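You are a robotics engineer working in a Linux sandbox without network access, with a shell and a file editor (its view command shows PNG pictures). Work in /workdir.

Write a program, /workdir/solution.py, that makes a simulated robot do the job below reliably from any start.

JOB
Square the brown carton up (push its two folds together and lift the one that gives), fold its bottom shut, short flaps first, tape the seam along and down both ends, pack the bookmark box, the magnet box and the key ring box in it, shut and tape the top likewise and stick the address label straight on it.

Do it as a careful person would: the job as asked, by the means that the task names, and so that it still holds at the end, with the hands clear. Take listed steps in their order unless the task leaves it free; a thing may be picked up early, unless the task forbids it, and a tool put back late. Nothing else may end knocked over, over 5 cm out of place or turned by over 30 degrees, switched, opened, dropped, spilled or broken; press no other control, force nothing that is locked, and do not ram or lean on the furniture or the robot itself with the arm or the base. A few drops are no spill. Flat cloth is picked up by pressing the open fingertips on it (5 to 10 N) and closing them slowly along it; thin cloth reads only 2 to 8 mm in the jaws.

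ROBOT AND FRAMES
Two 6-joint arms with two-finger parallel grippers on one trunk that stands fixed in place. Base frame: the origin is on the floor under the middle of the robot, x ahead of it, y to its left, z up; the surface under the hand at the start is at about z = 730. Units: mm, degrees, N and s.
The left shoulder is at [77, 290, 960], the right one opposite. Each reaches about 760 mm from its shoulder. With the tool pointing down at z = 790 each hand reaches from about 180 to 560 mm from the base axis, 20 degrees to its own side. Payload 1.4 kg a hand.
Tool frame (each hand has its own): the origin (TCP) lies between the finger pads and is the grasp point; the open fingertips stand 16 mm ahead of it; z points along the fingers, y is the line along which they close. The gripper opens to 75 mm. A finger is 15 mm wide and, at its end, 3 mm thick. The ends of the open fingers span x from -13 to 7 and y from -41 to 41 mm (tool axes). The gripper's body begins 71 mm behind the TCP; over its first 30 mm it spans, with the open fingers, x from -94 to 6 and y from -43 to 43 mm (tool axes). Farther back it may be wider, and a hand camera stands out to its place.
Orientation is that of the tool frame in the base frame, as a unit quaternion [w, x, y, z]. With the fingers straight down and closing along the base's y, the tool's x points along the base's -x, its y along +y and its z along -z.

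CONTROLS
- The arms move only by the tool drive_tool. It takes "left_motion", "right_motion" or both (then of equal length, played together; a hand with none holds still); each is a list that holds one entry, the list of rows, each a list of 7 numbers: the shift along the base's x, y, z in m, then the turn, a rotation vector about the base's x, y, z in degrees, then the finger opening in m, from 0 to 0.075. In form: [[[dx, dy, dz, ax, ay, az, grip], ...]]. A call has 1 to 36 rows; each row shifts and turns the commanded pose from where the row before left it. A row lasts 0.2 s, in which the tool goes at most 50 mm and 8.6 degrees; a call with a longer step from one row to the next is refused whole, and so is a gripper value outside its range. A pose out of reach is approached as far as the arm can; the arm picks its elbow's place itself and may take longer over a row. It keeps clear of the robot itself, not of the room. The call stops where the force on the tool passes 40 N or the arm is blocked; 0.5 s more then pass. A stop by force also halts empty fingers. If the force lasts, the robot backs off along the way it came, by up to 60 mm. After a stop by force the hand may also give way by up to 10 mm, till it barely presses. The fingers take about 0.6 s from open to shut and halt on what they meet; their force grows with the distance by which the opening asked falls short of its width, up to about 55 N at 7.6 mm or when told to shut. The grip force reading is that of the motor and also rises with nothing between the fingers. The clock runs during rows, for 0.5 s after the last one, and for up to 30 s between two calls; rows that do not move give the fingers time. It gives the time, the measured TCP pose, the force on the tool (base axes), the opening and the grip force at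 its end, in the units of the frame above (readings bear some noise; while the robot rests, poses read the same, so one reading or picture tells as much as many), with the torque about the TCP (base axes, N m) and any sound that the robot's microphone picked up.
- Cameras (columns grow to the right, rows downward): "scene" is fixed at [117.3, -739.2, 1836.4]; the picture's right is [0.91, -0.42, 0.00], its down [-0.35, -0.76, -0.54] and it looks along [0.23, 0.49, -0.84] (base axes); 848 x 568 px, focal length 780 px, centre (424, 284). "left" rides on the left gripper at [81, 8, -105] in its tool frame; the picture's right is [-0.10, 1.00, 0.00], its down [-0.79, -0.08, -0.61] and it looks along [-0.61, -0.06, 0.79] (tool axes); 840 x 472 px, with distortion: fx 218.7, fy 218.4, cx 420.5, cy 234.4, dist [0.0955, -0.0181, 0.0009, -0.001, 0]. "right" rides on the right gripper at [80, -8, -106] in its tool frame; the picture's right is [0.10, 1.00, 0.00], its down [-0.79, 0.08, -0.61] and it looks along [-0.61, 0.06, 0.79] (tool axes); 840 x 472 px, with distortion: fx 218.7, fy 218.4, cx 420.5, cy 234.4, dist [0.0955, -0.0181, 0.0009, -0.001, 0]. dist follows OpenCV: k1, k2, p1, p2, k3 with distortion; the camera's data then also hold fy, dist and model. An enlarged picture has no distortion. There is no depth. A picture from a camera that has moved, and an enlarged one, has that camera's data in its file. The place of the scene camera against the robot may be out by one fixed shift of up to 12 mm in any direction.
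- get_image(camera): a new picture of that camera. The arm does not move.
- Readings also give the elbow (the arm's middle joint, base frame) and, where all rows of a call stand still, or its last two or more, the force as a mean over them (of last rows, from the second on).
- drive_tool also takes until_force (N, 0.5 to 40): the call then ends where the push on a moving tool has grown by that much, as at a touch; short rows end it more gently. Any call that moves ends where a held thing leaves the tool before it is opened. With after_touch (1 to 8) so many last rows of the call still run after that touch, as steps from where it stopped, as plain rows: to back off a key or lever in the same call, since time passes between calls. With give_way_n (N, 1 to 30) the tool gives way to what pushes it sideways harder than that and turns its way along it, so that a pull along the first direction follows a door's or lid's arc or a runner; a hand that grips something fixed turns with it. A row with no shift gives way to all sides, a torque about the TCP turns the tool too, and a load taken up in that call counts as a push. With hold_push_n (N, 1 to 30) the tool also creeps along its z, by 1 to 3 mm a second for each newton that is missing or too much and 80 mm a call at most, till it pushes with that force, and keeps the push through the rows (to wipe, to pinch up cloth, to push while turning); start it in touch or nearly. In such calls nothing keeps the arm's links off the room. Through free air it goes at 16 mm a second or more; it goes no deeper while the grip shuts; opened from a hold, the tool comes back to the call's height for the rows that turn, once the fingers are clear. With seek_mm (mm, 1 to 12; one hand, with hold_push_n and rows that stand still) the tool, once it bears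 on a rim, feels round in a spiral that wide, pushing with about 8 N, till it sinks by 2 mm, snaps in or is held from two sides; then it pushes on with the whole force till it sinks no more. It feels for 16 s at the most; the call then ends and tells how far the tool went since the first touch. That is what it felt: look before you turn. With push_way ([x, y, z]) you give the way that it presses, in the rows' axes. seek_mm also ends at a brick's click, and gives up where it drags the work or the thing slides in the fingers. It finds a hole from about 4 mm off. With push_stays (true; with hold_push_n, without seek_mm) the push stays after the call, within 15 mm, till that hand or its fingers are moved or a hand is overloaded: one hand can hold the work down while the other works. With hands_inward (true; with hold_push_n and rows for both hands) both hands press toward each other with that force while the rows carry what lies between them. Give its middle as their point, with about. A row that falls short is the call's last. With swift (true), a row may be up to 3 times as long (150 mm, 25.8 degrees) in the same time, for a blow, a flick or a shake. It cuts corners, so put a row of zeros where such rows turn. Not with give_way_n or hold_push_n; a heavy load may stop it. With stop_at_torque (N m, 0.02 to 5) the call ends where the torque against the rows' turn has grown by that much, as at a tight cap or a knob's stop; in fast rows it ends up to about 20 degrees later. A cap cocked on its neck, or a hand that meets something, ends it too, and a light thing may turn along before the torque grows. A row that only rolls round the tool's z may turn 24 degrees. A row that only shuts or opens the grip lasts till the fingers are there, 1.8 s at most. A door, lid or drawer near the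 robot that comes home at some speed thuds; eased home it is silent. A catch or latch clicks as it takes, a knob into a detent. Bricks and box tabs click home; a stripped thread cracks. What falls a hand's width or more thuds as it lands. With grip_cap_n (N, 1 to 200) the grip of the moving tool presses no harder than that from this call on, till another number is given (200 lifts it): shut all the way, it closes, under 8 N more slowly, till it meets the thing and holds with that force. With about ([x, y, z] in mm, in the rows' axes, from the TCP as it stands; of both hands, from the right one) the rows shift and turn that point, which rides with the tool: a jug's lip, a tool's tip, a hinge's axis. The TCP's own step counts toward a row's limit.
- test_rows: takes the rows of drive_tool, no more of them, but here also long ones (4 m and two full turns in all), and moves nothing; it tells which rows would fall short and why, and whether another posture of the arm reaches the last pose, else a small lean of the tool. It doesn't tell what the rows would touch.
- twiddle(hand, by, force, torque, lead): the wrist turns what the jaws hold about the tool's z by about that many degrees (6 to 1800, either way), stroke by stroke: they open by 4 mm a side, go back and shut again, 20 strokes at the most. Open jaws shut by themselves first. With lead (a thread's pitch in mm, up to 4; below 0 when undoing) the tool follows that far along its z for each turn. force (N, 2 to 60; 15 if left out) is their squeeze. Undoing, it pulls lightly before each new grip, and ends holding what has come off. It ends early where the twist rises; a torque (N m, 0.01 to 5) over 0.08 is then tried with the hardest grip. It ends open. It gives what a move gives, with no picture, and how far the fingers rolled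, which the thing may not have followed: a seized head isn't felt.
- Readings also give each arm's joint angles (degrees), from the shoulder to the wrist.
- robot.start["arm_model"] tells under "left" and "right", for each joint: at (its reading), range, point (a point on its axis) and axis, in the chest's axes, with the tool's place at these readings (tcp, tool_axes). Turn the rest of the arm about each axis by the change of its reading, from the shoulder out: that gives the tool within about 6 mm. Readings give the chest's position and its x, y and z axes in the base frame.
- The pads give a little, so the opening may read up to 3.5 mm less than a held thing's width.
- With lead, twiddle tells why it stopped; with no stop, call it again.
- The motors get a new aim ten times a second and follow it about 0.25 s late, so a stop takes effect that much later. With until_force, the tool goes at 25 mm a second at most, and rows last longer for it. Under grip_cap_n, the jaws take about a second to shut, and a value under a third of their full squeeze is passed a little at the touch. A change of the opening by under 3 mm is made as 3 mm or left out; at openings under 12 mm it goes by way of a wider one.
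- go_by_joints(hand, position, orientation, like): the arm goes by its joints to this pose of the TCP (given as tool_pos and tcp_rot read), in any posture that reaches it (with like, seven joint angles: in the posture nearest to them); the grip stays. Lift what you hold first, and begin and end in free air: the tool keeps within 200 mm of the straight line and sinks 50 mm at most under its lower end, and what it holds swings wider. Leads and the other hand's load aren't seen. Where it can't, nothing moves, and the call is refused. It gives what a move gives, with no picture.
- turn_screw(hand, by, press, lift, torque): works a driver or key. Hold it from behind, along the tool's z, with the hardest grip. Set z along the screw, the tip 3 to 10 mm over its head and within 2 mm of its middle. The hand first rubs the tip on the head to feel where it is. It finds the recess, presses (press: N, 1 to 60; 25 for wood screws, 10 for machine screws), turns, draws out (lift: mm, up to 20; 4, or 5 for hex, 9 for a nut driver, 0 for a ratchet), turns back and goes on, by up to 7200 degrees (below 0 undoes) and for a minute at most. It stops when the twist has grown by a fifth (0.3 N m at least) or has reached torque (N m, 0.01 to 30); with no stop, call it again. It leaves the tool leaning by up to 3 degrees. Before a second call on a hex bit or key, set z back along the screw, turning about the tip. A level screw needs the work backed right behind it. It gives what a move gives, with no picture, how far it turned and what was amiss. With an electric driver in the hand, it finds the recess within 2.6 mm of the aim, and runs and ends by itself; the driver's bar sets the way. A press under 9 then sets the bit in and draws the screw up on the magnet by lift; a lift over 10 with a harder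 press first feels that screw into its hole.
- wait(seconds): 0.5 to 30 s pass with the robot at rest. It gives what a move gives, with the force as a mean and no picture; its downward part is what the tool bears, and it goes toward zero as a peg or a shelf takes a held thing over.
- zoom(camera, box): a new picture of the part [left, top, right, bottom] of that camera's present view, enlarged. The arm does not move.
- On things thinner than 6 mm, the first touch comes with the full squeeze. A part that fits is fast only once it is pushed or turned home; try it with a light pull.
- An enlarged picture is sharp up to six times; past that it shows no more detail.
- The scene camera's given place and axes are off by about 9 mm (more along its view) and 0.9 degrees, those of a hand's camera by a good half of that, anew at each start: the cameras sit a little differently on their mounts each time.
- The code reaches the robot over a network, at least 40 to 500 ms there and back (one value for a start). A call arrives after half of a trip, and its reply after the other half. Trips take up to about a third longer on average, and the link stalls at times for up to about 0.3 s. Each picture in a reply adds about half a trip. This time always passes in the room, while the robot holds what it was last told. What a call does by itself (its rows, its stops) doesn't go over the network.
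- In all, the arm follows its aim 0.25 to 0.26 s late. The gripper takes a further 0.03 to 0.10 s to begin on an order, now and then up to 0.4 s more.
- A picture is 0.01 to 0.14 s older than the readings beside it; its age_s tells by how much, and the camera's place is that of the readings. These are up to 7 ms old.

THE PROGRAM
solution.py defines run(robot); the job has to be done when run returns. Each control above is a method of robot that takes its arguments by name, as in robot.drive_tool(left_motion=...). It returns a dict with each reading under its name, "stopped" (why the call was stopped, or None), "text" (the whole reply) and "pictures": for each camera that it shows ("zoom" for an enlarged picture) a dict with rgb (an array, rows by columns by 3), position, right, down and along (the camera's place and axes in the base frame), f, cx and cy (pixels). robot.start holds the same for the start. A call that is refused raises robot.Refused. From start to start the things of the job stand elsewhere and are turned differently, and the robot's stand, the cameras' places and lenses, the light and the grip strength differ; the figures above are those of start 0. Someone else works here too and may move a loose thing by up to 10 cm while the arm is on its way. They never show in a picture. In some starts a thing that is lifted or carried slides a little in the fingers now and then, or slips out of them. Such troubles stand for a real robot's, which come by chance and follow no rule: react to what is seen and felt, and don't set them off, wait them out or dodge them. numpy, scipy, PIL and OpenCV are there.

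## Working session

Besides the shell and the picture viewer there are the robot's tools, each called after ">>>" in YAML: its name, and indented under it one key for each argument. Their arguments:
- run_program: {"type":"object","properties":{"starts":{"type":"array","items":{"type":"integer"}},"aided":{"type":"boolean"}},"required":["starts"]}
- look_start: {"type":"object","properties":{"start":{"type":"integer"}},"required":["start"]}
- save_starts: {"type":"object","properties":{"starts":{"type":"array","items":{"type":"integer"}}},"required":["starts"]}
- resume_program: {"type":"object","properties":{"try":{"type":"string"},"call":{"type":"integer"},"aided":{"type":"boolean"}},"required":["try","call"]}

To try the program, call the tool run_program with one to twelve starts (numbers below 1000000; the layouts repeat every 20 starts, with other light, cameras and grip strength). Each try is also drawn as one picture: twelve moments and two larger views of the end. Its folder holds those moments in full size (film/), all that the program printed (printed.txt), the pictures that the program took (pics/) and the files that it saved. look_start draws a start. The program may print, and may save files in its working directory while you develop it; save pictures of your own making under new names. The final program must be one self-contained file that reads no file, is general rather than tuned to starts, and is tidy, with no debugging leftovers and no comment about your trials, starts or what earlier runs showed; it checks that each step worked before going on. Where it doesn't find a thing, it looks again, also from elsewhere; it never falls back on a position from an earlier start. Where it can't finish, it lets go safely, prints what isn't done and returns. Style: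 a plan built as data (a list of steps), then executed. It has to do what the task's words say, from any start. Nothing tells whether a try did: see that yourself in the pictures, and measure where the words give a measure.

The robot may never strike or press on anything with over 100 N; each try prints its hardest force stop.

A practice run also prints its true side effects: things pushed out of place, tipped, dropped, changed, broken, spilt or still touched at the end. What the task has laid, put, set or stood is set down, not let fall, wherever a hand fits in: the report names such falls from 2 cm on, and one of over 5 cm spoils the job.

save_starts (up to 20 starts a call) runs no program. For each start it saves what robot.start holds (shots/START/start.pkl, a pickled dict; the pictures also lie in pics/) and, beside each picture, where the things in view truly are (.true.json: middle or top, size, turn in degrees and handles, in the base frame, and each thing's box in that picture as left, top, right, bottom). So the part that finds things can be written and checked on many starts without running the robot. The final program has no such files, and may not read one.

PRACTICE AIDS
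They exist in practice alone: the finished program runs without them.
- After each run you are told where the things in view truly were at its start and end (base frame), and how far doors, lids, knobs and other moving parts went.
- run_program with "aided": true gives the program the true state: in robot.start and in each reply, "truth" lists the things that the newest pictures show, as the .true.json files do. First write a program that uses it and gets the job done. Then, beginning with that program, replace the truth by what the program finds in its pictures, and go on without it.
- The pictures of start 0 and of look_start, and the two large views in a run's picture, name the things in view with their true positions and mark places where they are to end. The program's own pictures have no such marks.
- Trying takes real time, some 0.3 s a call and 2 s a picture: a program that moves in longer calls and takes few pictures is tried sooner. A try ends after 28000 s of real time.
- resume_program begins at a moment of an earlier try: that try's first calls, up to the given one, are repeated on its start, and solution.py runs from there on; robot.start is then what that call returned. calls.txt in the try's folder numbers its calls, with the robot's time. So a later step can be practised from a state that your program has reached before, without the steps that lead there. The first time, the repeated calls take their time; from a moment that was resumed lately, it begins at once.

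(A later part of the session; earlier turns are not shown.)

>>> run_program:
  starts: [402,405,409,413,415,416,417,418]
  aided: true

```text
start 402: the program ran to its end; ended at 1773 s after 977 calls; force stops 0; side effects: none; picture: runs/110_start402/film.png
truly, at the start (base frame, mm): brown carton middle [471.0, -127.0, 732.0], turned -101.0 degrees; bookmark box middle [405.0, 201.0, 742.0], turned -27.0 degrees; brown carton inside top [427.0, -119.0, 813.0], turned -101.0 degrees; magnet box middle [498.0, 89.0, 746.0], turned 7.0 degrees; key ring box middle [310.0, 8.0, 744.0], turned -177.0 degrees; address label middle [671.0, 44.0, 805.0], turned -61.0 degrees; brown carton front bottom flap middle [381.0, -110.0, 732.0], turned to 0.0 degrees (shut 90.0, open 0.0); brown carton left bottom flap middle [391.0, -81.0, 738.0], turned to 0.0 degrees (shut 90.0, open 0.0); brown carton back bottom flap middle [351.0, -267.0, 741.0], turned to 0.0 degrees (shut 90.0, open 0.0); brown carton left wall middle [476.0, -98.0, 738.0], turned to 2.0 degrees (shut 90.0, open 0.0); brown carton right bottom flap middle [350.0, -298.0, 735.0], turned to -0.0 degrees (shut 90.0, open 0.0); brown carton back wall middle [441.0, -284.0, 741.0], turned to 178.0 degrees (shut 90.0, open 0.0); brown carton right wall middle [436.0, -314.0, 735.0], turned to 2.0 degrees (shut 90.0, open 0.0); chipboard gift tag middle [340.0, 590.0, 761.0], turned -7.0 degrees; chipboard gift tag middle [170.0, 590.0, 761.0], turned 6.0 degrees; brown carton front top flap middle [561.0, -144.0, 732.0], turned to 0.0 degrees (shut 90.0, open 0.0)
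truly, at the end (base frame, mm): brown carton middle [478.0, -79.0, 782.0], turned -39.0 degrees; address label middle [454.0, -119.0, 836.0], turned -130.0 degrees; chipboard gift tag middle [170.0, 590.0, 761.0], turned 6.0 degrees; chipboard gift tag middle [340.0, 590.0, 761.0], turned -7.0 degrees; ink pad middle [50.0, 720.0, 768.0], turned 90.0 degrees; kitchen scale middle [310.0, 760.0, 769.0], turned 0.0 degrees; teal tape gun middle [486.0, -528.0, 759.0], turned 5.0 degrees; brown carton back wall middle [378.0, -209.0, 782.0], turned to 91.9 degrees (shut 90.0, open 0.0); brown carton back top flap middle [404.0, -177.0, 833.0], turned to 90.2 degrees (shut 90.0, open 0.0)
truly, parts that move: brown carton front bottom flap turns from 90 (shut) to 0 (open) degrees: 0 at the start, -0.8 to 90.3 on the way, 90 at the end; brown carton left bottom flap turns from 90 (shut) to 0 (open) degrees: 0 at the start, 0 to 134.1 on the way, 89.7 at the end; brown carton back bottom flap turns from 90 (shut) to 0 (open) degrees: 0 at the start, -9.2 to 90.3 on the way, 90 at the end; brown carton left wall turns from 90 (shut) to 0 (open) degrees: 2 at the start, 2 to 130.7 on the way, 88.1 at the end; brown carton right bottom flap turns from 90 (shut) to 0 (open) degrees: -0 at the start, -0.1 to 136.3 on the way, 89.7 at the end; brown carton back wall turns from 90 (shut) to 0 (open) degrees: 178 at the start, 49.3 to 178 on the way, 91.9 at the end; brown carton right wall turns from 90 (shut) to 0 (open) degrees: 2 at the start, 2 to 130.7 on the way, 88.1 at the end; brown carton front top flap turns from 90 (shut) to 0 (open) degrees: 0 at the start, -3.2 to 90.3 on the way, 90.3 at the end

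start 405: the program ran to its end; ended at 1680 s after 845 calls; force stops 1, the hardest at 40 N; side effects: none; picture: runs/110_start405/film.png
truly, at the start (base frame, mm): brown carton middle [334.0, -268.0, 732.0], turned -97.0 degrees; bookmark box middle [234.0, -16.0, 742.0], turned 101.0 degrees; brown carton inside top [290.0, -263.0, 813.0], turned -97.0 degrees; magnet box middle [324.0, -22.0, 746.0], turned 102.0 degrees; key ring box middle [281.0, 121.0, 744.0], turned 172.0 degrees; address label middle [431.0, 93.0, 805.0], turned -87.0 degrees; brown carton left wall middle [338.0, -239.0, 738.0], turned to 2.0 degrees (shut 90.0, open 0.0); brown carton left bottom flap middle [251.0, -227.0, 738.0], turned to 0.0 degrees (shut 90.0, open 0.0); brown carton front bottom flap middle [243.0, -257.0, 732.0], turned to 0.0 degrees (shut 90.0, open 0.0); brown carton left top flap middle [425.0, -250.0, 738.0], turned to 0.0 degrees (shut 90.0, open 0.0); brown carton front top flap middle [425.0, -280.0, 732.0], turned to 0.0 degrees (shut 90.0, open 0.0); brown carton back wall middle [313.0, -427.0, 741.0], turned to 178.0 degrees (shut 90.0, open 0.0); brown carton back bottom flap middle [223.0, -415.0, 741.0], turned to 0.0 degrees (shut 90.0, open 0.0); label feeder middle [457.0, 94.0, 767.0], turned -87.0 degrees; brown carton back top flap middle [404.0, -439.0, 741.0], turned to 0.0 degrees (shut 90.0, open 0.0); brown carton right wall middle [309.0, -457.0, 735.0], turned to 2.0 degrees (shut 90.0, open 0.0)
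truly, at the end (base frame, mm): brown carton middle [452.0, -107.0, 782.0], turned -54.0 degrees; address label middle [419.0, -134.0, 836.0], turned -142.0 degrees; chipboard gift tag middle [240.0, 540.0, 761.0], turned -7.0 degrees; kitchen scale middle [210.0, 710.0, 769.0], turned 0.0 degrees; teal tape gun middle [372.0, -656.0, 759.0], turned 4.0 degrees; brown carton back wall middle [323.0, -207.0, 782.0], turned to 91.8 degrees (shut 90.0, open 0.0); brown carton back top flap middle [356.0, -183.0, 833.0], turned to 90.2 degrees (shut 90.0, open 0.0); brown carton right top flap middle [428.0, -215.0, 829.0], turned to 90.0 degrees (shut 90.0, open 0.0); brown carton right wall middle [453.0, -247.0, 782.0], turned to 88.2 degrees (shut 90.0, open 0.0)
truly, parts that move: brown carton left wall turns from 90 (shut) to 0 (open) degrees: 2 at the start, 2 to 132.5 on the way, 88.2 at the end; brown carton left bottom flap turns from 90 (shut) to 0 (open) degrees: 0 at the start, -0.3 to 133.7 on the way, 89.7 at the end; brown carton front bottom flap turns from 90 (shut) to 0 (open) degrees: 0 at the start, 0 to 90.3 on the way, 90 at the end; brown carton left top flap turns from 90 (shut) to 0 (open) degrees: 0 at the start, -1.2 to 133.3 on the way, 90 at the end; brown carton front top flap turns from 90 (shut) to 0 (open) degrees: 0 at the start, -0.9 to 90.3 on the way, 90.3 at the end; brown carton back wall turns from 90 (shut) to 0 (open) degrees: 178 at the start, 47.5 to 178 on the way, 91.8 at the end; brown carton back bottom flap turns from 90 (shut) to 0 (open) degrees: 0 at the start, -8.1 to 90.3 on the way, 90 at the end; brown carton back top flap turns from 90 (shut) to 0 (open) degrees: 0 at the start, -7.1 to 90.3 on the way, 90.2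 at the end

start 409: the program ran to its end; ended at 1167 s after 634 calls; force stops 0; side effects: none; picture: runs/110_start409/film.png
truly, at the start (base frame, mm): brown carton middle [399.0, -212.0, 732.0], turned -83.0 degrees; bookmark box middle [338.0, 107.0, 742.0], turned -168.0 degrees; brown carton inside top [355.0, -217.0, 813.0], turned -83.0 degrees; magnet box middle [382.0, -41.0, 746.0], turned 1.0 degrees; key ring box middle [235.0, -62.0, 744.0], turned 22.0 degrees; address label middle [558.0, 3.0, 805.0], turned -88.0 degrees; brown carton front bottom flap middle [309.0, -223.0, 732.0], turned to 0.0 degrees (shut 90.0, open 0.0); brown carton left bottom flap middle [309.0, -192.0, 738.0], turned to 0.0 degrees (shut 90.0, open 0.0); brown carton left wall middle [396.0, -182.0, 738.0], turned to 2.0 degrees (shut 90.0, open 0.0); brown carton back bottom flap middle [328.0, -381.0, 741.0], turned to 0.0 degrees (shut 90.0, open 0.0); brown carton back wall middle [419.0, -370.0, 741.0], turned to 178.0 degrees (shut 90.0, open 0.0); brown carton right bottom flap middle [335.0, -411.0, 735.0], turned to -0.0 degrees (shut 90.0, open 0.0); brown carton right wall middle [422.0, -400.0, 735.0], turned to 2.0 degrees (shut 90.0, open 0.0); brown carton left top flap middle [483.0, -171.0, 738.0], turned to 0.0 degrees (shut 90.0, open 0.0); brown carton front top flap middle [490.0, -201.0, 732.0], turned to 0.0 degrees (shut 90.0, open 0.0); brown carton back top flap middle [509.0, -359.0, 741.0], turned to 0.0 degrees (shut 90.0, open 0.0)
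truly, at the end (base frame, mm): brown carton middle [472.0, -182.0, 782.0], turned -75.0 degrees; bookmark box middle [364.0, -215.0, 749.0], turned -75.0 degrees; brown carton inside top [393.0, -203.0, 738.0], turned -75.0 degrees; magnet box middle [443.0, -237.0, 753.0], turned -75.0 degrees; key ring box middle [446.0, -30.0, 744.0], turned 25.0 degrees; address label middle [558.0, 3.0, 805.0], turned -88.0 degrees; chipboard gift tag middle [240.0, 540.0, 761.0], turned -7.0 degrees; kitchen scale tare button middle [265.0, 624.0, 779.0], slid to -0.0 (shut 0.0, open 2.0); teal tape gun middle [333.0, -608.0, 759.0], turned 36.0 degrees; brown carton right top flap middle [423.0, -314.0, 870.0], turned to 0.7 degrees (shut 90.0, open 0.0); kitchen scale middle [210.0, 710.0, 769.0], turned 0.0 degrees; brown carton back top flap middle [316.0, -230.0, 874.0], turned to 0.2 degrees (shut 90.0, open 0.0); brown carton right wall middle [423.0, -314.0, 782.0], turned to 87.8 degrees (shut 90.0, open 0.0); brown carton back wall middle [316.0, -230.0, 782.0], turned to 92.2 degrees (shut 90.0, open 0.0); brown carton right bottom flap middle [411.0, -275.0, 736.0], turned to 89.9 degrees (shut 90.0, open 0.0)
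truly, parts that move: brown carton front bottom flap turns from 90 (shut) to 0 (open) degrees: 0 at the start, 0 to 90.3 on the way, 90.1 at the end; brown carton left bottom flap turns from 90 (shut) to 0 (open) degrees: 0 at the start, 0 to 134.4 on the way, 89.9 at the end; brown carton left wall turns from 90 (shut) to 0 (open) degrees: 2 at the start, 2 to 132.3 on the way, 87.8 at the end; brown carton back bottom flap turns from 90 (shut) to 0 (open) degrees: 0 at the start, -9.8 to 90.3 on the way, 90.1 at the end; brown carton back wall turns from 90 (shut) to 0 (open) degrees: 178 at the start, 47.7 to 178 on the way, 92.2 at the end; brown carton right bottom flap turns from 90 (shut) to 0 (open) degrees: -0 at the start, -0.5 to 136.5 on the way, 89.9 at the end; brown carton right wall turns from 90 (shut) to 0 (open) degrees: 2 at the start, 2 to 132.3 on the way, 87.8 at the end; brown carton left top flap turns from 90 (shut) to 0 (open) degrees: 0 at the start, -0.6 to 0 on the way, -0.6 at the end

start 413: the program ran to its end; ended at 1370 s after 823 calls; force stops 0; side effects: none; picture: runs/110_start413/film.png
truly, at the start (base frame, mm): brown carton middle [468.0, -160.0, 732.0], turned -92.0 degrees; bookmark box middle [372.0, 143.0, 742.0], turned 117.0 degrees; brown carton inside top [423.0, -159.0, 813.0], turned -92.0 degrees; magnet box middle [497.0, 58.0, 746.0], turned -57.0 degrees; key ring box middle [341.0, -5.0, 744.0], turned -145.0 degrees; address label middle [607.0, 124.0, 805.0], turned -86.0 degrees; chipboard gift tag middle [340.0, 590.0, 761.0], turned -7.0 degrees; kitchen scale tare button middle [365.0, 674.0, 779.0], slid to -0.0 (shut 0.0, open 2.0); brown carton front bottom flap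 middle [377.0, -157.0, 732.0], turned to 0.0 degrees (shut 90.0, open 0.0); brown carton left bottom flap middle [382.0, -127.0, 738.0], turned to 0.0 degrees (shut 90.0, open 0.0); brown carton back bottom flap middle [371.0, -317.0, 741.0], turned to 0.0 degrees (shut 90.0, open 0.0); chipboard gift tag middle [170.0, 590.0, 761.0], turned 6.0 degrees; brown carton left wall middle [469.0, -130.0, 738.0], turned to 2.0 degrees (shut 90.0, open 0.0); brown carton right bottom flap middle [374.0, -347.0, 735.0], turned to -0.0 degrees (shut 90.0, open 0.0); brown carton back wall middle [463.0, -320.0, 741.0], turned to 178.0 degrees (shut 90.0, open 0.0); brown carton right wall middle [461.0, -350.0, 735.0], turned to 2.0 degrees (shut 90.0, open 0.0)
truly, at the end (base frame, mm): brown carton middle [467.0, -37.0, 782.0], turned -43.0 degrees; address label middle [443.0, -74.0, 835.0], turned -132.0 degrees; chipboard gift tag middle [170.0, 590.0, 761.0], turned 6.0 degrees; chipboard gift tag middle [340.0, 590.0, 761.0], turned -7.0 degrees; ink pad middle [50.0, 720.0, 768.0], turned 90.0 degrees
truly, parts that move: kitchen scale tare button slides from 0 (shut) to 2 (open) mm: -0 at the start, -0 to -0 on the way, -0 at the end; brown carton front bottom flap turns from 90 (shut) to 0 (open) degrees: 0 at the start, -1.5 to 90.3 on the way, 90 at the end; brown carton left bottom flap turns from 90 (shut) to 0 (open) degrees: 0 at the start, -0.3 to 135.1 on the way, 89.7 at the end; brown carton back bottom flap turns from 90 (shut) to 0 (open) degrees: 0 at the start, -7.6 to 90.3 on the way, 90 at the end; brown carton left wall turns from 90 (shut) to 0 (open) degrees: 2 at the start, 2 to 130.9 on the way, 87.7 at the end; brown carton right bottom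 flap turns from 90 (shut) to 0 (open) degrees: -0 at the start, -0.5 to 139.1 on the way, 89.7 at the end; brown carton back wall turns from 90 (shut) to 0 (open) degrees: 178 at the start, 49.1 to 178 on the way, 92.3 at the end; brown carton right wall turns from 90 (shut) to 0 (open) degrees: 2 at the start, 2 to 130.9 on the way, 87.7 at the end

start 415: the program ran to its end; ended at 795 s after 438 calls; force stops 0; side effects: none; picture: runs/110_start415/film.png
truly, at the start (base frame, mm): brown carton middle [500.0, -220.0, 732.0], turned -90.0 degrees; bookmark box middle [479.0, 127.0, 742.0], turned 170.0 degrees; brown carton inside top [455.0, -220.0, 813.0], turned -90.0 degrees; magnet box middle [533.0, -39.0, 746.0], turned -101.0 degrees; key ring box middle [432.0, 20.0, 744.0], turned 178.0 degrees; address label middle [675.0, 20.0, 805.0], turned -90.0 degrees; brown carton left bottom flap middle [413.0, -190.0, 738.0], turned to 0.0 degrees (shut 90.0, open 0.0); brown carton front bottom flap middle [409.0, -220.0, 732.0], turned to 0.0 degrees (shut 90.0, open 0.0); chipboard gift tag middle [220.0, 540.0, 761.0], turned 6.0 degrees; brown carton left wall middle [500.0, -190.0, 738.0], turned to 2.0 degrees (shut 90.0, open 0.0); chipboard gift tag middle [390.0, 540.0, 761.0], turned -7.0 degrees; brown carton back bottom flap middle [409.0, -380.0, 741.0], turned to 0.0 degrees (shut 90.0, open 0.0); kitchen scale tare button middle [415.0, 624.0, 779.0], slid to -0.0 (shut 0.0, open 2.0); brown carton back wall middle [500.0, -380.0, 741.0], turned to 178.0 degrees (shut 90.0, open 0.0); brown carton left top flap middle [587.0, -190.0, 738.0], turned to 0.0 degrees (shut 90.0, open 0.0); brown carton front top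 flap middle [591.0, -220.0, 732.0], turned to 0.0 degrees (shut 90.0, open 0.0)
truly, at the end (base frame, mm): brown carton middle [472.0, -179.0, 782.0], turned -75.0 degrees; bookmark box middle [364.0, -212.0, 749.0], turned -75.0 degrees; magnet box middle [715.0, 175.0, 746.0], turned -22.0 degrees; key ring box middle [331.0, 157.0, 744.0], turned -89.0 degrees; address label middle [675.0, 20.0, 805.0], turned -90.0 degrees; brown carton right top flap middle [423.0, -312.0, 870.0], turned to -1.5 degrees (shut 90.0, open 0.0); brown carton back top flap middle [315.0, -227.0, 874.0], turned to 0.2 degrees (shut 90.0, open 0.0); brown carton right wall middle [422.0, -311.0, 782.0], turned to 87.7 degrees (shut 90.0, open 0.0); brown carton back wall middle [315.0, -227.0, 782.0], turned to 92.3 degrees (shut 90.0, open 0.0); teal tape gun middle [487.0, -608.0, 759.0], turned 36.0 degrees; brown carton right bottom flap middle [411.0, -272.0, 736.0], turned to 89.9 degrees (shut 90.0, open 0.0); brown carton back bottom flap middle [355.0, -216.0, 732.0], turned to 90.2 degrees (shut 90.0, open 0.0)
truly, parts that move: brown carton left bottom flap turns from 90 (shut) to 0 (open) degrees: 0 at the start, -0.3 to 136.3 on the way, 89.9 at the end; brown carton front bottom flap turns from 90 (shut) to 0 (open) degrees: 0 at the start, -1.5 to 90.3 on the way, 90.2 at the end; brown carton left wall turns from 90 (shut) to 0 (open) degrees: 2 at the start, 2 to 131.2 on the way, 87.7 at the end; brown carton back bottom flap turns from 90 (shut) to 0 (open) degrees: 0 at the start, -8.1 to 90.3 on the way, 90.2 at the end; kitchen scale tare button slides from 0 (shut) to 2 (open) mm: -0 at the start, -0 to -0 on the way, -0 at the end; brown carton back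 wall turns from 90 (shut) to 0 (open) degrees: 178 at the start, 48.8 to 178 on the way, 92.3 at the end; brown carton left top flap turns from 90 (shut) to 0 (open) degrees: 0 at the start, 0 to 0 on the way, 0 at the end; brown carton front top flap turns from 90 (shut) to 0 (open) degrees: 0 at the start, -1.9 to 2.1 on the way, 0.9 at the end

start 416: the program ran to its end; ended at 1420 s after 734 calls; force stops 0; side effects: none; picture: runs/110_start416/film.png
truly, at the start (base frame, mm): brown carton middle [382.0, -249.0, 732.0], turned -85.0 degrees; bookmark box middle [480.0, 97.0, 742.0], turned 80.0 degrees; brown carton inside top [337.0, -253.0, 813.0], turned -85.0 degrees; magnet box middle [557.0, -94.0, 746.0], turned -72.0 degrees; key ring box middle [381.0, -82.0, 744.0], turned -164.0 degrees; address label middle [592.0, 67.0, 805.0], turned -69.0 degrees; brown carton left bottom flap middle [292.0, -227.0, 738.0], turned to 0.0 degrees (shut 90.0, open 0.0); brown carton front bottom flap middle [291.0, -258.0, 732.0], turned to 0.0 degrees (shut 90.0, open 0.0); brown carton left wall middle [379.0, -219.0, 738.0], turned to 2.0 degrees (shut 90.0, open 0.0); brown carton back bottom flap middle [306.0, -417.0, 741.0], turned to 0.0 degrees (shut 90.0, open 0.0); chipboard gift tag middle [290.0, 540.0, 761.0], turned -7.0 degrees; brown carton back wall middle [397.0, -408.0, 741.0], turned to 178.0 degrees (shut 90.0, open 0.0); brown carton left top flap middle [466.0, -211.0, 738.0], turned to 0.0 degrees (shut 90.0, open 0.0); brown carton front top flap middle [473.0, -241.0, 732.0], turned to 0.0 degrees (shut 90.0, open 0.0); kitchen scale tare button middle [315.0, 624.0, 779.0], slid to -0.0 (shut 0.0,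 open 2.0); brown carton back top flap middle [488.0, -400.0, 741.0], turned to 0.0 degrees (shut 90.0, open 0.0)
truly, at the end (base frame, mm): brown carton middle [470.0, -39.0, 782.0], turned -44.0 degrees; address label middle [447.0, -76.0, 835.0], turned -136.0 degrees; teal tape gun middle [470.0, -607.0, 759.0], turned 10.0 degrees
truly, parts that move: brown carton left bottom flap turns from 90 (shut) to 0 (open) degrees: 0 at the start, -0.2 to 135.6 on the way, 89.7 at the end; brown carton front bottom flap turns from 90 (shut) to 0 (open) degrees: 0 at the start, -0.2 to 90.3 on the way, 90 at the end; brown carton left wall turns from 90 (shut) to 0 (open) degrees: 2 at the start, 2 to 131.4 on the way, 87.6 at the end; brown carton back bottom flap turns from 90 (shut) to 0 (open) degrees: 0 at the start, -6.5 to 90.3 on the way, 90 at the end; brown carton back wall turns from 90 (shut) to 0 (open) degrees: 178 at the start, 48.6 to 178 on the way, 92.4 at the end; brown carton left top flap turns from 90 (shut) to 0 (open) degrees: 0 at the start, -1.4 to 121.9 on the way, 90 at the end; brown carton front top flap turns from 90 (shut) to 0 (open) degrees: 0 at the start, -2.1 to 90.3 on the way, 90.3 at the end; kitchen scale tare button slides from 0 (shut) to 2 (open) mm: -0 at the start, -0 to -0 on the way, -0 at the end

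start 417: the program ran to its end; ended at 1653 s after 977 calls; force stops 0; side effects: none; picture: runs/110_start417/film.png
truly, at the start (base frame, mm): brown carton middle [469.0, -199.0, 732.0], turned -77.0 degrees; bookmark box middle [562.0, 95.0, 742.0], turned 78.0 degrees; brown carton inside top [426.0, -209.0, 813.0], turned -77.0 degrees; magnet box middle [446.0, 3.0, 746.0], turned -178.0 degrees; key ring box middle [364.0, 123.0, 744.0], turned 138.0 degrees; address label middle [676.0, 41.0, 805.0], turned -53.0 degrees; brown carton left bottom flap middle [377.0, -189.0, 738.0], turned to 0.0 degrees (shut 90.0, open 0.0); brown carton front bottom flap middle [380.0, -220.0, 732.0], turned to 0.0 degrees (shut 90.0, open 0.0); brown carton left wall middle [462.0, -170.0, 738.0], turned to 2.0 degrees (shut 90.0, open 0.0); brown carton back bottom flap middle [416.0, -375.0, 741.0], turned to 0.0 degrees (shut 90.0, open 0.0); chipboard gift tag middle [340.0, 590.0, 761.0], turned -7.0 degrees; brown carton left top flap middle [548.0, -150.0, 738.0], turned to 0.0 degrees (shut 90.0, open 0.0); chipboard gift tag middle [170.0, 590.0, 761.0], turned 6.0 degrees; brown carton back wall middle [505.0, -355.0, 741.0], turned to 178.0 degrees (shut 90.0, open 0.0); brown carton front top flap middle [558.0, -179.0, 732.0], turned to 0.0 degrees (shut 90.0, open 0.0); kitchen scale tare button middle [365.0, 674.0, 779.0], slid to -0.0 (shut 0.0, open 2.0)
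truly, at the end (base frame, mm): brown carton middle [458.0, -79.0, 782.0], turned -39.0 degrees; address label middle [437.0, -127.0, 835.0], turned -127.0 degrees; teal tape gun middle [460.0, -586.0, 759.0], turned 17.0 degrees; brown carton back wall middle [360.0, -211.0, 782.0], turned to 92.4 degrees (shut 90.0, open 0.0); brown carton back top flap middle [386.0, -179.0, 833.0], turned to 90.2 degrees (shut 90.0, open 0.0)
truly, parts that move: brown carton left bottom flap turns from 90 (shut) to 0 (open) degrees: 0 at the start, -0.3 to 135.3 on the way, 89.7 at the end; brown carton front bottom flap turns from 90 (shut) to 0 (open) degrees: 0 at the start, -1.5 to 90.3 on the way, 90 at the end; brown carton left wall turns from 90 (shut) to 0 (open) degrees: 2 at the start, 2 to 130.7 on the way, 87.6 at the end; brown carton back bottom flap turns from 90 (shut) to 0 (open) degrees: 0 at the start, -9.6 to 90.3 on the way, 90 at the end; brown carton left top flap turns from 90 (shut) to 0 (open) degrees: 0 at the start, -1 to 137.6 on the way, 90 at the end; brown carton back wall turns from 90 (shut) to 0 (open) degrees: 178 at the start, 49.3 to 178 on the way, 92.4 at the end; brown carton front top flap turns from 90 (shut) to 0 (open) degrees: 0 at the start, -3 to 90.3 on the way, 90.3 at the end; kitchen scale tare button slides from 0 (shut) to 2 (open) mm: -0 at the start, -0 to -0 on the way, -0 at the end

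start 418: the program ran to its end; ended at 1362 s after 797 calls; force stops 0; side effects: none; picture: runs/110_start418/film.png
truly, at the start (base frame, mm): brown carton middle [329.0, -267.0, 732.0], turned -84.0 degrees; bookmark box middle [264.0, 142.0, 742.0], turned -30.0 degrees; brown carton inside top [285.0, -271.0, 813.0], turned -84.0 degrees; magnet box middle [403.0, -23.0, 746.0], turned 31.0 degrees; key ring box middle [253.0, -82.0, 744.0], turned 53.0 degrees; address label middle [554.0, -7.0, 805.0], turned -65.0 degrees; chipboard gift tag middle [240.0, 540.0, 761.0], turned -7.0 degrees; brown carton left wall middle [326.0, -237.0, 738.0], turned to 2.0 degrees (shut 90.0, open 0.0); brown carton left bottom flap middle [239.0, -245.0, 738.0], turned to 0.0 degrees (shut 90.0, open 0.0); brown carton front bottom flap middle [238.0, -276.0, 732.0], turned to 0.0 degrees (shut 90.0, open 0.0); brown carton left top flap middle [413.0, -228.0, 738.0], turned to 0.0 degrees (shut 90.0, open 0.0); brown carton back wall middle [345.0, -426.0, 741.0], turned to 178.0 degrees (shut 90.0, open 0.0); brown carton front top flap middle [420.0, -257.0, 732.0], turned to 0.0 degrees (shut 90.0, open 0.0); brown carton back bottom flap middle [254.0, -435.0, 741.0], turned to 0.0 degrees (shut 90.0, open 0.0); brown carton back top flap middle [436.0, -417.0, 741.0], turned to 0.0 degrees (shut 90.0, open 0.0); leaflet middle [651.0, -356.0, 863.0], turned -93.0 degrees
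truly, at the end (base frame, mm): brown carton middle [430.0, -130.0, 782.0], turned -25.0 degrees; address label middle [420.0, -174.0, 835.0], turned -112.0 degrees; chipboard gift tag middle [240.0, 540.0, 761.0], turned -7.0 degrees; teal tape gun middle [373.0, -625.0, 759.0], turned 2.0 degrees; brown carton back wall middle [367.0, -280.0, 782.0], turned to 91.9 degrees (shut 90.0, open 0.0); brown carton back top flap middle [384.0, -243.0, 833.0], turned to 90.3 degrees (shut 90.0, open 0.0); brown carton left top flap middle [335.0, -174.0, 829.0], turned to 90.0 degrees (shut 90.0, open 0.0); brown carton right top flap middle [463.0, -236.0, 829.0], turned to 90.0 degrees (shut 90.0, open 0.0); brown carton left wall middle [297.0, -159.0, 782.0], turned to 88.1 degrees (shut 90.0, open 0.0); brown carton front top flap middle [414.0, -167.0, 833.0], turned to 90.3 degrees (shut 90.0, open 0.0)
truly, parts that move: brown carton left wall turns from 90 (shut) to 0 (open) degrees: 2 at the start, 2 to 130.7 on the way, 88.1 at the end; brown carton left bottom flap turns from 90 (shut) to 0 (open) degrees: 0 at the start, 0 to 133 on the way, 89.7 at the end; brown carton front bottom flap turns from 90 (shut) to 0 (open) degrees: 0 at the start, -1 to 90.3 on the way, 90 at the end; brown carton left top flap turns from 90 (shut) to 0 (open) degrees: 0 at the start, -0.3 to 131.4 on the way, 90 at the end; brown carton back wall turns from 90 (shut) to 0 (open) degrees: 178 at the start, 49.3 to 178 on the way, 91.9 at the end; brown carton front top flap turns from 90 (shut) to 0 (open) degrees: 0 at the start, -2.4 to 90.3 on the way, 90.3 at the end; brown carton back bottom flap turns from 90 (shut) to 0 (open) degrees: 0 at the start, -9.4 to 90.3 on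 the way, 90 at the end; brown carton back top flap turns from 90 (shut) to 0 (open) degrees: 0 at the start, -12.3 to 90.3 on the way, 90.3 at the end
```

```bash
cd /workdir/dev; ./S 110; python3 tm.py 110_; python3 tl.py 110_
```

```text
110_start402: last step 25 done cpu 160 rej 31
    Trying to find the things: the bookmark box can't be found.
    About to set the boxes aside: the key ring box has moved.
    About to set the boxes aside: the bookmark box has moved.
    Trying to pack the bookmark box: the bookmark box can't be taken where it lies.
    About to pack the bookmark box: the magnet box has moved.
    Trying to pack the bookmark box: the fingers met something beside the bookmark box.
    Trying to pack the bookmark box: the fingers met something beside the bookmark box.
    Trying to pack the bookmark box: stopped in row 6 (right hand): the held thing left the tool.
    About to pack the key ring box: the key ring box has moved.
110_start405: last step 25 done cpu 124 rej 4
    Trying to square the carton up: stopped in row 4 (left hand): the force on the tool passed its limit at 40 N (the readings are from after the stop).
    Trying to pack the bookmark box: something stopped the bookmark box on its way into the carton.
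    Trying to pack the magnet box: stopped in row 7 (right hand): the held thing left the tool.
    Trying to pack the magnet box: stopped in row 8 (left hand): the held thing left the tool.
    About to pack the key ring box: the key ring box has moved.
    Trying to pack the key ring box: stopped in row 1 (left hand): the held thing left the tool.
110_start409: last step 15 FAILED cpu 109 rej 10
    Trying to set the boxes aside: stopped in row 3 (left hand): the held thing left the tool.
    Trying to set the boxes aside: stopped in row 6 (left hand): the held thing left the tool.
    Trying to pack the key ring box: stopped in row 5 (right hand): the held thing left the tool.
    Trying to pack the key ring box: stopped in row 13 (right hand): the held thing left the tool.
    Trying to pack the key ring box: the key ring box can't be taken where it lies.
    Trying to pack the key ring box: the key ring box can't be taken where it lies.
    Trying to pack the key ring box: the key ring box can't be taken where it lies.
110_start413: last step 25 done cpu 85 rej 3
    About to square the carton up: the carton has slipped from between the hands.
    About to square the carton up: the carton has moved.
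    About to pack the bookmark box: the bookmark box has moved.
110_start415: last step 14 FAILED cpu 89 rej 1
    Trying to set the boxes aside: stopped in row 13 (left hand): the held thing left the tool.
    Trying to pack the magnet box: the magnet box can't be taken where it lies.
    Trying to pack the magnet box: there is no room to slide the magnet box free.
    Trying to pack the magnet box: the magnet box can't be taken where it lies.
    Trying to pack the magnet box: there is no room to slide the magnet box free.
    Trying to pack the magnet box: the magnet box can't be taken where it lies.
110_start416: last step 25 done cpu 85 rej 0
    About to pack the bookmark box: the bookmark box has moved.
110_start417: last step 25 done cpu 110 rej 3
    About to set the boxes aside: the bookmark box has moved.
    Trying to set the boxes aside: stopped in row 6 (left hand): the held thing left the tool.
    Trying to fold the top's short flaps: the carton does not stay square.
110_start418: last step 25 done cpu 110 rej 4
    About to square the carton up: the carton has slipped from between the hands.
402   moved  -2, -7 y 0 116,14 152,4 134,2 134,-9 || moved   0,  0 y 0 115,14 150,4 134,2 133,-10
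405   moved  -1, -9 y 2 126,10 150,3 132,0 132,-10 || moved   1, -1 y 1 129,4 148,0 130,0 129,-11
409   moved  -2, -1 y 0 132,4 148,1 131,2 130,-9
413   moved  -4,-17 y 3 120,13 150,6 133,5 134,-8 || moved   1, -1 y 0 116,13 154,3 134,2 132,-10
415   moved  -4,-13 y 3 124,10 150,4 132,3 131,-10
416   moved  -3,-11 y 2 119,13 153,2 134,2 133,-10 || moved   0,  0 y 0 118,13 155,2 134,2 131,-10
417   moved  -6,-17 y 2 132,4 147,0 132,1 130,-9 || moved   1, -1 y-1 115,13 151,0 137,-1 133,-10
418   moved  -2,-22 y 3 119,13 151,3 133,2 133,-10 || moved  -1, -1 y 0 129,2 148,1 129,1 130,-8
```

View /workdir/w/a.png

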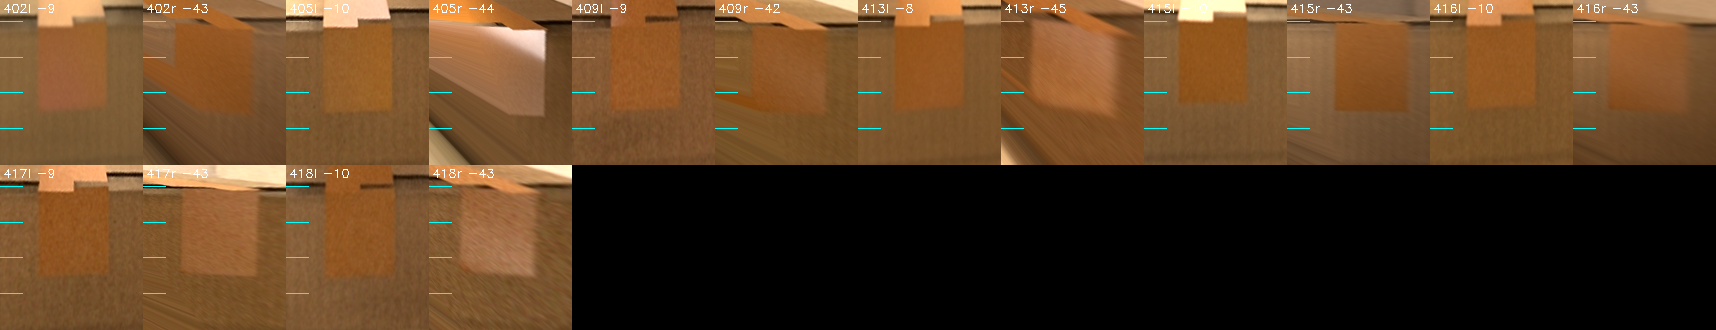

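```bash
cd /workdir; sed -n 1,238p fin/g_clear.py
```

```text
# ---------------------------------------------------------------- picking things up and making room

WORK_EDGE = 85  # the carton is worked on to the right of this y
GUN_EDGE = -520  # the tape gun waits to the right of this y
GRASP_HEIGHT = 22
LEAN_LIFT = 0.6  # mm per degree, which keeps the lower finger off the table
Grasp = namedtuple("Grasp", "tilt offset flip lean rise", defaults=(0,))
Grasp.__doc__ = """How a box is taken across its width: the tool's tilt and place along it, its heading, its
lean across it, and how much higher than usual it stays."""
BOX_GRASPS = [Grasp(*values, lean) for lean in (0, 12, -12) for values in nearest_first(both_ways(10, 4), (0, 15, -15), (0, 180))]


def box_aim(box, grasp):
    """The open hand round a box."""
    height = GRASP_HEIGHT - box.size[2] / 2 - 0.1 * abs(grasp.tilt) + LEAN_LIFT * abs(grasp.lean) + grasp.rise
    rotation = box.rotation @ rx(grasp.lean) @ leaning(grasp.flip, grasp.tilt)
    return Aim(box.at(grasp.offset, 0, height), rotation, min(75.0, box.size[1] + 18 + 0.5 * abs(grasp.lean)))


def grasp_ease(job, hand, name, box, grasp, floor):
    aim = box_aim(box, grasp)
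    least = job.rig.ease([{hand: aim}, {hand: aim.up(60)}], [name], floor)
    if box.floor < TABLE_Z + 15:
        tips = np.array([aim.point + aim.rotation @ (x, y * (aim.grip / 2 + 3), 0) for x in (-15, 3) for y in (1, -1)])
        least = min(least, gaps(tips, stacked([job.things["table"].desk()])).min())
    return least


def pick_box(job, hand, name, grasp):
    rig = job.rig
    job.approach(name, {hand: box_aim(job.things[name], grasp).up(job.things[name].size[2] + 32).gripping(75.0)})
    box = job.things[name]
    aim = box_aim(box, grasp)
    rig.move({hand: aim.moved((box.size[2] + 8) * box.rotation[:, 2])})
    rig.settle(hand)
    if rig.move({hand: aim}, speed=5, touch=7):
        rig.move({hand: aim.up(60)})
        job.lost[name] = hand
        raise Trouble(f"the fingers met something beside the {name}")
    rig.settle(hand)
    rig.grip([hand], 0.0, 14)
    if not -7 < rig[hand].gap() - box.size[1] < 3 + 0.5 * abs(grasp.lean):
        rig.grip([hand], aim.grip)
        rig.move({hand: aim.up(60)})
        job.lost[name] = hand
        raise Trouble(f"the {name} is not between the fingers")
    job.take(hand, name, box_aim(box, grasp._replace(lean=0)).up(LEAN_LIFT * abs(grasp.lean)), box.size[1] - 2)
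    lift_off(job, hand)


def lift_off(job, hand):
    """Raises the hand's load, drawing it away from anything that overhangs it."""
    arm = job.rig[hand]
    ways = ([arm.aim.up(18), arm.aim.moved((x, y, 30)), arm.aim.moved((x, y, 55))]
            for x, y in nearest_first((0, -12, -24), both_ways(12, 2)))
    way = best(ways, lambda aims, floor: job.rig.ease([{hand: aim, "cargo": {hand: arm.cargo}} for aim in aims[1:]],
                                                      (), floor), 12)[0]
    job.rig.move(*({hand: aim} for aim in way), speed=12)


def way_out(aim):
    """Two aims that take the open hand off a thing. A finger that lies under it is drawn out first."""
    if abs(aim.rotation[2, 1]) < 0.7:
        return [aim.up(45), aim.up(80)]
    drawn = aim.moved(-45 * unit(at_height(aim.rotation[:, 2], 0)))
    return [drawn, drawn.up(70)]


def set_down(job, hand, target):
    """Lowers what the hand holds onto the target's place and lets go of it."""
    rig, arm = job.rig, job.rig[hand]
    aim = arm.cargo.aim_for(target)
    rig.move({hand: aim.up(14)}, speed=12)
    arm.correct(0.85, UP)
    rig.move({hand: aim.up(6)}, speed=4)
    rig.move({hand: aim}, speed=3, grip_cap_n=14)
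    opening = min(75.0, job.loads[hand].gap + (38 if isinstance(target, Gun) else 20))
    job.leave(hand, target)
    rig.grip([hand], opening)
    rig.move(*({hand: stage} for stage in way_out(arm.aim)), loose=True)


def put_back(job, hand):
    """Sets the hand's load down where it was taken from."""
    origin = job.loads[hand].origin
    job.rig.travel({hand: job.rig[hand].cargo.aim_for(origin).up(60)}, speed=30)
    set_down(job, hand, origin)


def move_box(job, hand, name, target, grasp):
    rig = job.rig
    job.park(OTHER[hand])
    pick_box(job, hand, name, grasp)
    there = box_aim(target, grasp._replace(lean=0))
    rig.travel({hand: there.up(55).gripping(0.0)}, speed=30)
    set_down(job, hand, target)
    rig.grip([hand], 75.0)
    if not job.glance(name, [hand]):
        job.find(name, hand)


def box_grasps(job, hand, name, box, least=2):
    """The grasps by which a hand can take a box, each with its margin."""
    grasps = ((grasp, grasp_ease(job, hand, name, box, grasp, least)) for grasp in BOX_GRASPS)
    return ((grasp, margin) for grasp, margin in grasps if margin > least)


def best_move(job, hand, name, targets, enough=12):
    """The first of the targets that a box can be moved to with ease: the target and grasp, and the margin."""
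    grasps = list(itertools.islice(box_grasps(job, hand, name, job.things[name]), 30))

    def score(option, floor):
        target, (grasp, margin) = option
        return margin if margin <= floor else min(margin, grasp_ease(job, hand, name, target, grasp._replace(lean=0), floor))

    option, margin = best(itertools.product(targets, grasps), score, min(enough, max([0] + [m for _, m in grasps])))
    return option and (option[0], option[1][0]), margin


def box_places(job, name):
    """Free places for a box left of the work, the most out of the way first."""
    box, table = job.things[name], job.things["table"]
    solids, places = job.rig.solids("table", name), []
    for x, y, yaw in itertools.product(range(30, 400, 15), range(-220, 170, 12), (0, 90, 30, -30)):
        place = box.laid(table, table.at(x, y, 0), yaw)
        local = (place.outline - table.centre) @ table.rotation
        if place.floor > TABLE_Z + 15:
            safe = local[:, 0].max() < 205 and x < 165 and local[:, 1].min() > 5 and y > 45
        else:
            safe = table.overhang(place.outline) < 12 and gaps(place.outline, stacked([table.desk()])).min() > 12
        jaws = np.array([place.at(k, side * (box.size[1] / 2 + 14), 0) for k in (-15, 15) for side in (1, -1)])
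        if (safe and place.outline[:, 1].min() > WORK_EDGE + 15 and place.centre[0] > 215
                and gaps(place.outline, solids).min() > 19 and gaps(jaws, solids).min() > 10):
            places.append((max(-y, y / 2 + 60) + 0.15 * x + 0.2 * abs(yaw), place))
    places = [place for _, place in sorted(places, key=lambda entry: entry[0])][:120]
    return [place.varied("turn", flip) for place in places for flip in (0, 180)]


def staging(job, names):
    """Moves that get these boxes out of the way one after the other, or None."""
    before, moves = dict(job.things), []
    for name in names:
        move, margin = best_move(job, LEFT, name, box_places(job, name))
        if margin < 2:
            break
        moves.append((name, *move))
        job.things[name] = move[0]
    job.things.update(before)
    return moves if len(moves) == len(names) else None


def clearing(job, names):
    """The fewest moves that get these boxes out of the way."""
    for order in (order for count in range(4) for order in itertools.permutations(BOXES, count)):
        moves = staging(job, order) if set(names) <= set(order) else None
        if moves is not None:
            return moves
    raise HemmedIn("there is no room to set the boxes aside", sorted(BOXES, key=lambda name: job.space(job.things[name], name)))


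def pass_on(job, taker, name, handy):
    """Lays a box at a place that is handy for one hand, by as wide a margin as can be had."""
    spots = nearest_first(both_ways(18, 7), both_ways(15, 4), (0, 20, 40, 60))
    spots = [job.things[name].laid(job.things["table"], vec(350 + x, y, 0), -yaw * SIDE[taker]) for x, y, yaw in spots]
    for hand, wanted in itertools.product((OTHER[taker], taker), (14, 10, 6)):
        places = itertools.islice((place for place in spots if job.space(place, name) > wanted + 8 and handy(place, wanted)), 30)
        move, margin = best_move(job, hand, name, [place.varied("turn", flip) for place in places for flip in (0, 180)])
        if margin >= wanted / 3:
            return move_box(job, hand, name, *move)
    raise HemmedIn(f"the {name} can't be taken where it lies", [name])


def pass_to_left(job, name):
    pass_on(job, LEFT, name, lambda place, wanted: any(box_grasps(job, LEFT, name, place, wanted - 2)))


def lay_flat(job, name):
    """Takes a fallen box off what it has come to lie on."""
    moves = staging(job, [name])
    if moves:
        move_box(job, LEFT, *moves[0])
    else:
        pass_to_left(job, name)


def free_places(job, name):
    """The places that a box can be slid to, and where a hand can take it."""
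    box, table = job.things[name], job.things["table"]
    tight = min(job.space(box, name), 8) - 2
    for x, y in nearest_first(both_ways(25, 7), both_ways(25, 7))[1:]:
        place = box.placed(box.centre + (x, y, 0), box.yaw)
        if (job.space(place, name) > 16 and {table.level(point) for point in place.outline} == {table.level(box.centre)}
                and all(job.space(stage, name) > tight for stage in between(box, place, 8))
                and any(any(box_grasps(job, hand, name, place, 9)) for hand in HANDS)):
            yield place


def slide_free(job, names):
    """Slides one of these boxes, which no hand can get round, into the open under the fingertips."""
    def on_top(box, tool):
        return tip_at(box.at(0, 0, box.size[2] / 2 + 2), tool)

    def score(slide, floor):
        name, place, hand, tool = slide
        return rig.ease([{hand: on_top(box, tool).up(up)} for box in [job.things[name], *between(job.things[name], place, 3)]
                         for up in (0, 35)], [name], floor)

    rig = job.rig
    slides = ((name, place, hand, leaning(heading(place.centre - SHOULDER[hand]) + turn, tilt))
              for name in names for place in itertools.islice(free_places(job, name), 10) for hand in HANDS
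              for turn, tilt in nearest_first(both_ways(30, 3), (15, 0, 30, -15, 45, -30)))
    name, place, hand, tool = choose(slides, score, f"slide the {names[0]} free", enough=12)
    job.park(OTHER[hand])
    job.approach(name, {hand: on_top(job.things[name], tool).up(35)})
    rig.move({hand: on_top(job.things[name], tool).up(20)})
    rig.settle(hand)
    touch = rig.feel_down(hand, 40, 5)
    there = touch.moved(at_height(place.centre - job.things[name].centre, 0))
    rig.move({hand: touch.pushing(-5 * UP)}, {hand: there.pushing(-5 * UP)}, speed=8)
    job.things[name] = place
    rig.move({hand: there}, {hand: there.up(35)})
    job.find(name, hand)


def clear_boxes(job):
    """Has the left hand set aside the boxes that lie in the carton's way. The right hand passes it those that it can't take."""
    for _ in range(3):
        in_the_way = [name for name in BOXES if job.things[name].outline[:, 1].min() < WORK_EDGE]
        near = [name for name in in_the_way if any(box_grasps(job, LEFT, name, job.things[name]))]
        for name, target, grasp in clearing(job, near):
            move_box(job, LEFT, name, target, grasp)
        for name in sorted(set(in_the_way) - set(near)):
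            pass_to_left(job, name)


# -- the tape gun
```

```bash
cd /workdir/dev; cat top.py | head -30; W=150 ./T 110_start415 1 | cut -c1-130 | head -40; W=150 ./T 110_start415 14 | cut -c1-130 | head
```

```text
"""top views of states"""
from off import *
print=builtins.print
S=0.5
def px(p): return tuple(np.round([(400-p[1])*S,(820-p[0])*S]).astype(int).tolist())
def top(things,title='',extra=(),bulks=()):
    im=np.full((int(760*S),int(1200*S),3),255,'u1')
    for x in range(100,820,100): cv2.line(im,px((x,400)),px((x,-800)),(235,235,235)); cv2.putText(im,str(x),px((x,400)),0,.3,(0,0,0))
    for y in range(-700,400,100): cv2.line(im,px((820,y)),px((60,y)),(235,235,235)); cv2.putText(im,str(y),px((70,y)),0,.3,(0,0,0))
    cv2.line(im,px((161,420)),px((161,-420)),(0,0,0))
    for k,t in list(things.items())+[('x',e) for e in extra]:
        col={'table':(120,120,120),CARTON:(170,90,0),FEEDER:(0,0,0),GUN:(0,150,150),'leaflet':(0,0,255),'x':(255,0,0)}.get(k,(0,160,0))
        for a,b in t.edges(): cv2.line(im,px(t.at(*a)),px(t.at(*b)),col,1,cv2.LINE_AA)
        if k in (FEEDER,'table'):
            b=t.blocks()[k=='table']; P=[b.centre+b.rotation@(b.half*(i,j,1)) for i,j in((1,1),(1,-1),(-1,-1),(-1,1))]; cv2.polylines(im,[np.array([px(p) for p in P])],True,col)
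    for B in bulks:
        for b in B: cv2.circle(im,px(b),max(1,int(b[3]*S)),(200,0,200))
    cv2.putText(im,title,(30,14),0,.5,(0,0,0)); im[-1]=im[:,-1]=0; return im
if __name__=='__main__':
    from dry3 import surveyed
    save(tile([top((surveyed(int(a)) if a.isdigit() else obj(*a.split(':')) if ':' in a else undump(open(f'/tmp/off/{a}.pkl','rb').read())).things,a) for a in sys.argv[1:]],3))
== 1 set the boxes aside
  see magnet p26 m1.00/384 [532,-39,746] y79 err[-1,0,0] -0.1 
#57 pick_box/m L[530,-63,782] F[0,0,0] g75 
#58 pick_box/m L[529,-62,742] F[-2,0,0] g75 
#61 pick_box/g L[530,-62,742] F[0,0,-1] g59 
#62 lift_off/m L[530,-62,794] F[2,-1,-1] g59 
#63 move_box/t L[670,135,934] F[-4,0,-1] g59 
#64 move_box/t L[680,172,811] F[-1,0,0] g29  >>  13: the held thing left the tool
PRINT Trying to set the boxes aside:  13: the held thing left the tool.
#65 free_hands:3508 
#66 back_off/m L[646,173,895] F[4,-1,0] g25 
  see magnet p27 m0.94/624 [716,170,746] y-23 err[1,-5,0] -0.9 REJECTED
  see magnet p28 m0.96/1248 [714,168,746] y-23 err[-1,-7,0] -0.8 
  see key p29 m1.00/384 [431,21,744] y-2 err[-1,1,0] -0.3 
#73 pick_box/m L[427,21,770] F[2,-2,0] g72 
#76 pick_box/m L[428,21,739] F[0,0,0] g72 
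#79 pick_box/g L[430,20,736] F[0,0,0] g51 
#80 lift_off/m L[431,21,790] F[-1,1,-2] g51 
#81 move_box/t L[397,79,801] F[1,-1,0] g51 
#82 move_box/t L[329,153,791] F[1,0,-1] g51 
#83 set_down/m L[330,152,752] F[0,1,0] g51 
#84 set_down/m L[331,154,743] F[0,0,0] g51 
#85 set_down/m L[331,154,737] F[0,-1,1] g51 
#86 set_down/g L[330,154,737] F[1,0,0] g70 
#87 set_down/m L[332,154,815] F[0,0,-1] g70 
#88 move_box/g L[332,154,816] F[0,-1,-1] g75 
  see key p30 m1.00/384 [332,156,744] y90 err[1,-1,0] -0.8 
== 1 done call 89 cpu 5
== 14 pack the magnet box
PRINT Trying to pack the magnet box: the magnet box can't be taken where it lies.
#420 free_hands:3508 
#421 back_off/m R[381,-198,993] F[-2,-1,-2] g51 
  see carton p83 m0.96/2112 [391,-204,783] y15 err[-2,-1,1]~1 sh92 fl[-2,2,2,-1] 
PRINT Trying to pack the magnet box: there is no room to slide the magnet box free.
#424 free_hands:3508 c[393,-203,782] w88 b:90,90,90,90
#425 back_off/m R[326,-212,1088] F[0,0,-2] g75 
  see carton p84 m0.96/2208 [391,-205,783] y14 err[-2,-2,1]~1 sh92 fl[-1,2,2,-1] 
PRINT Trying to pack the magnet box: the magnet box can't be taken where it lies.
```

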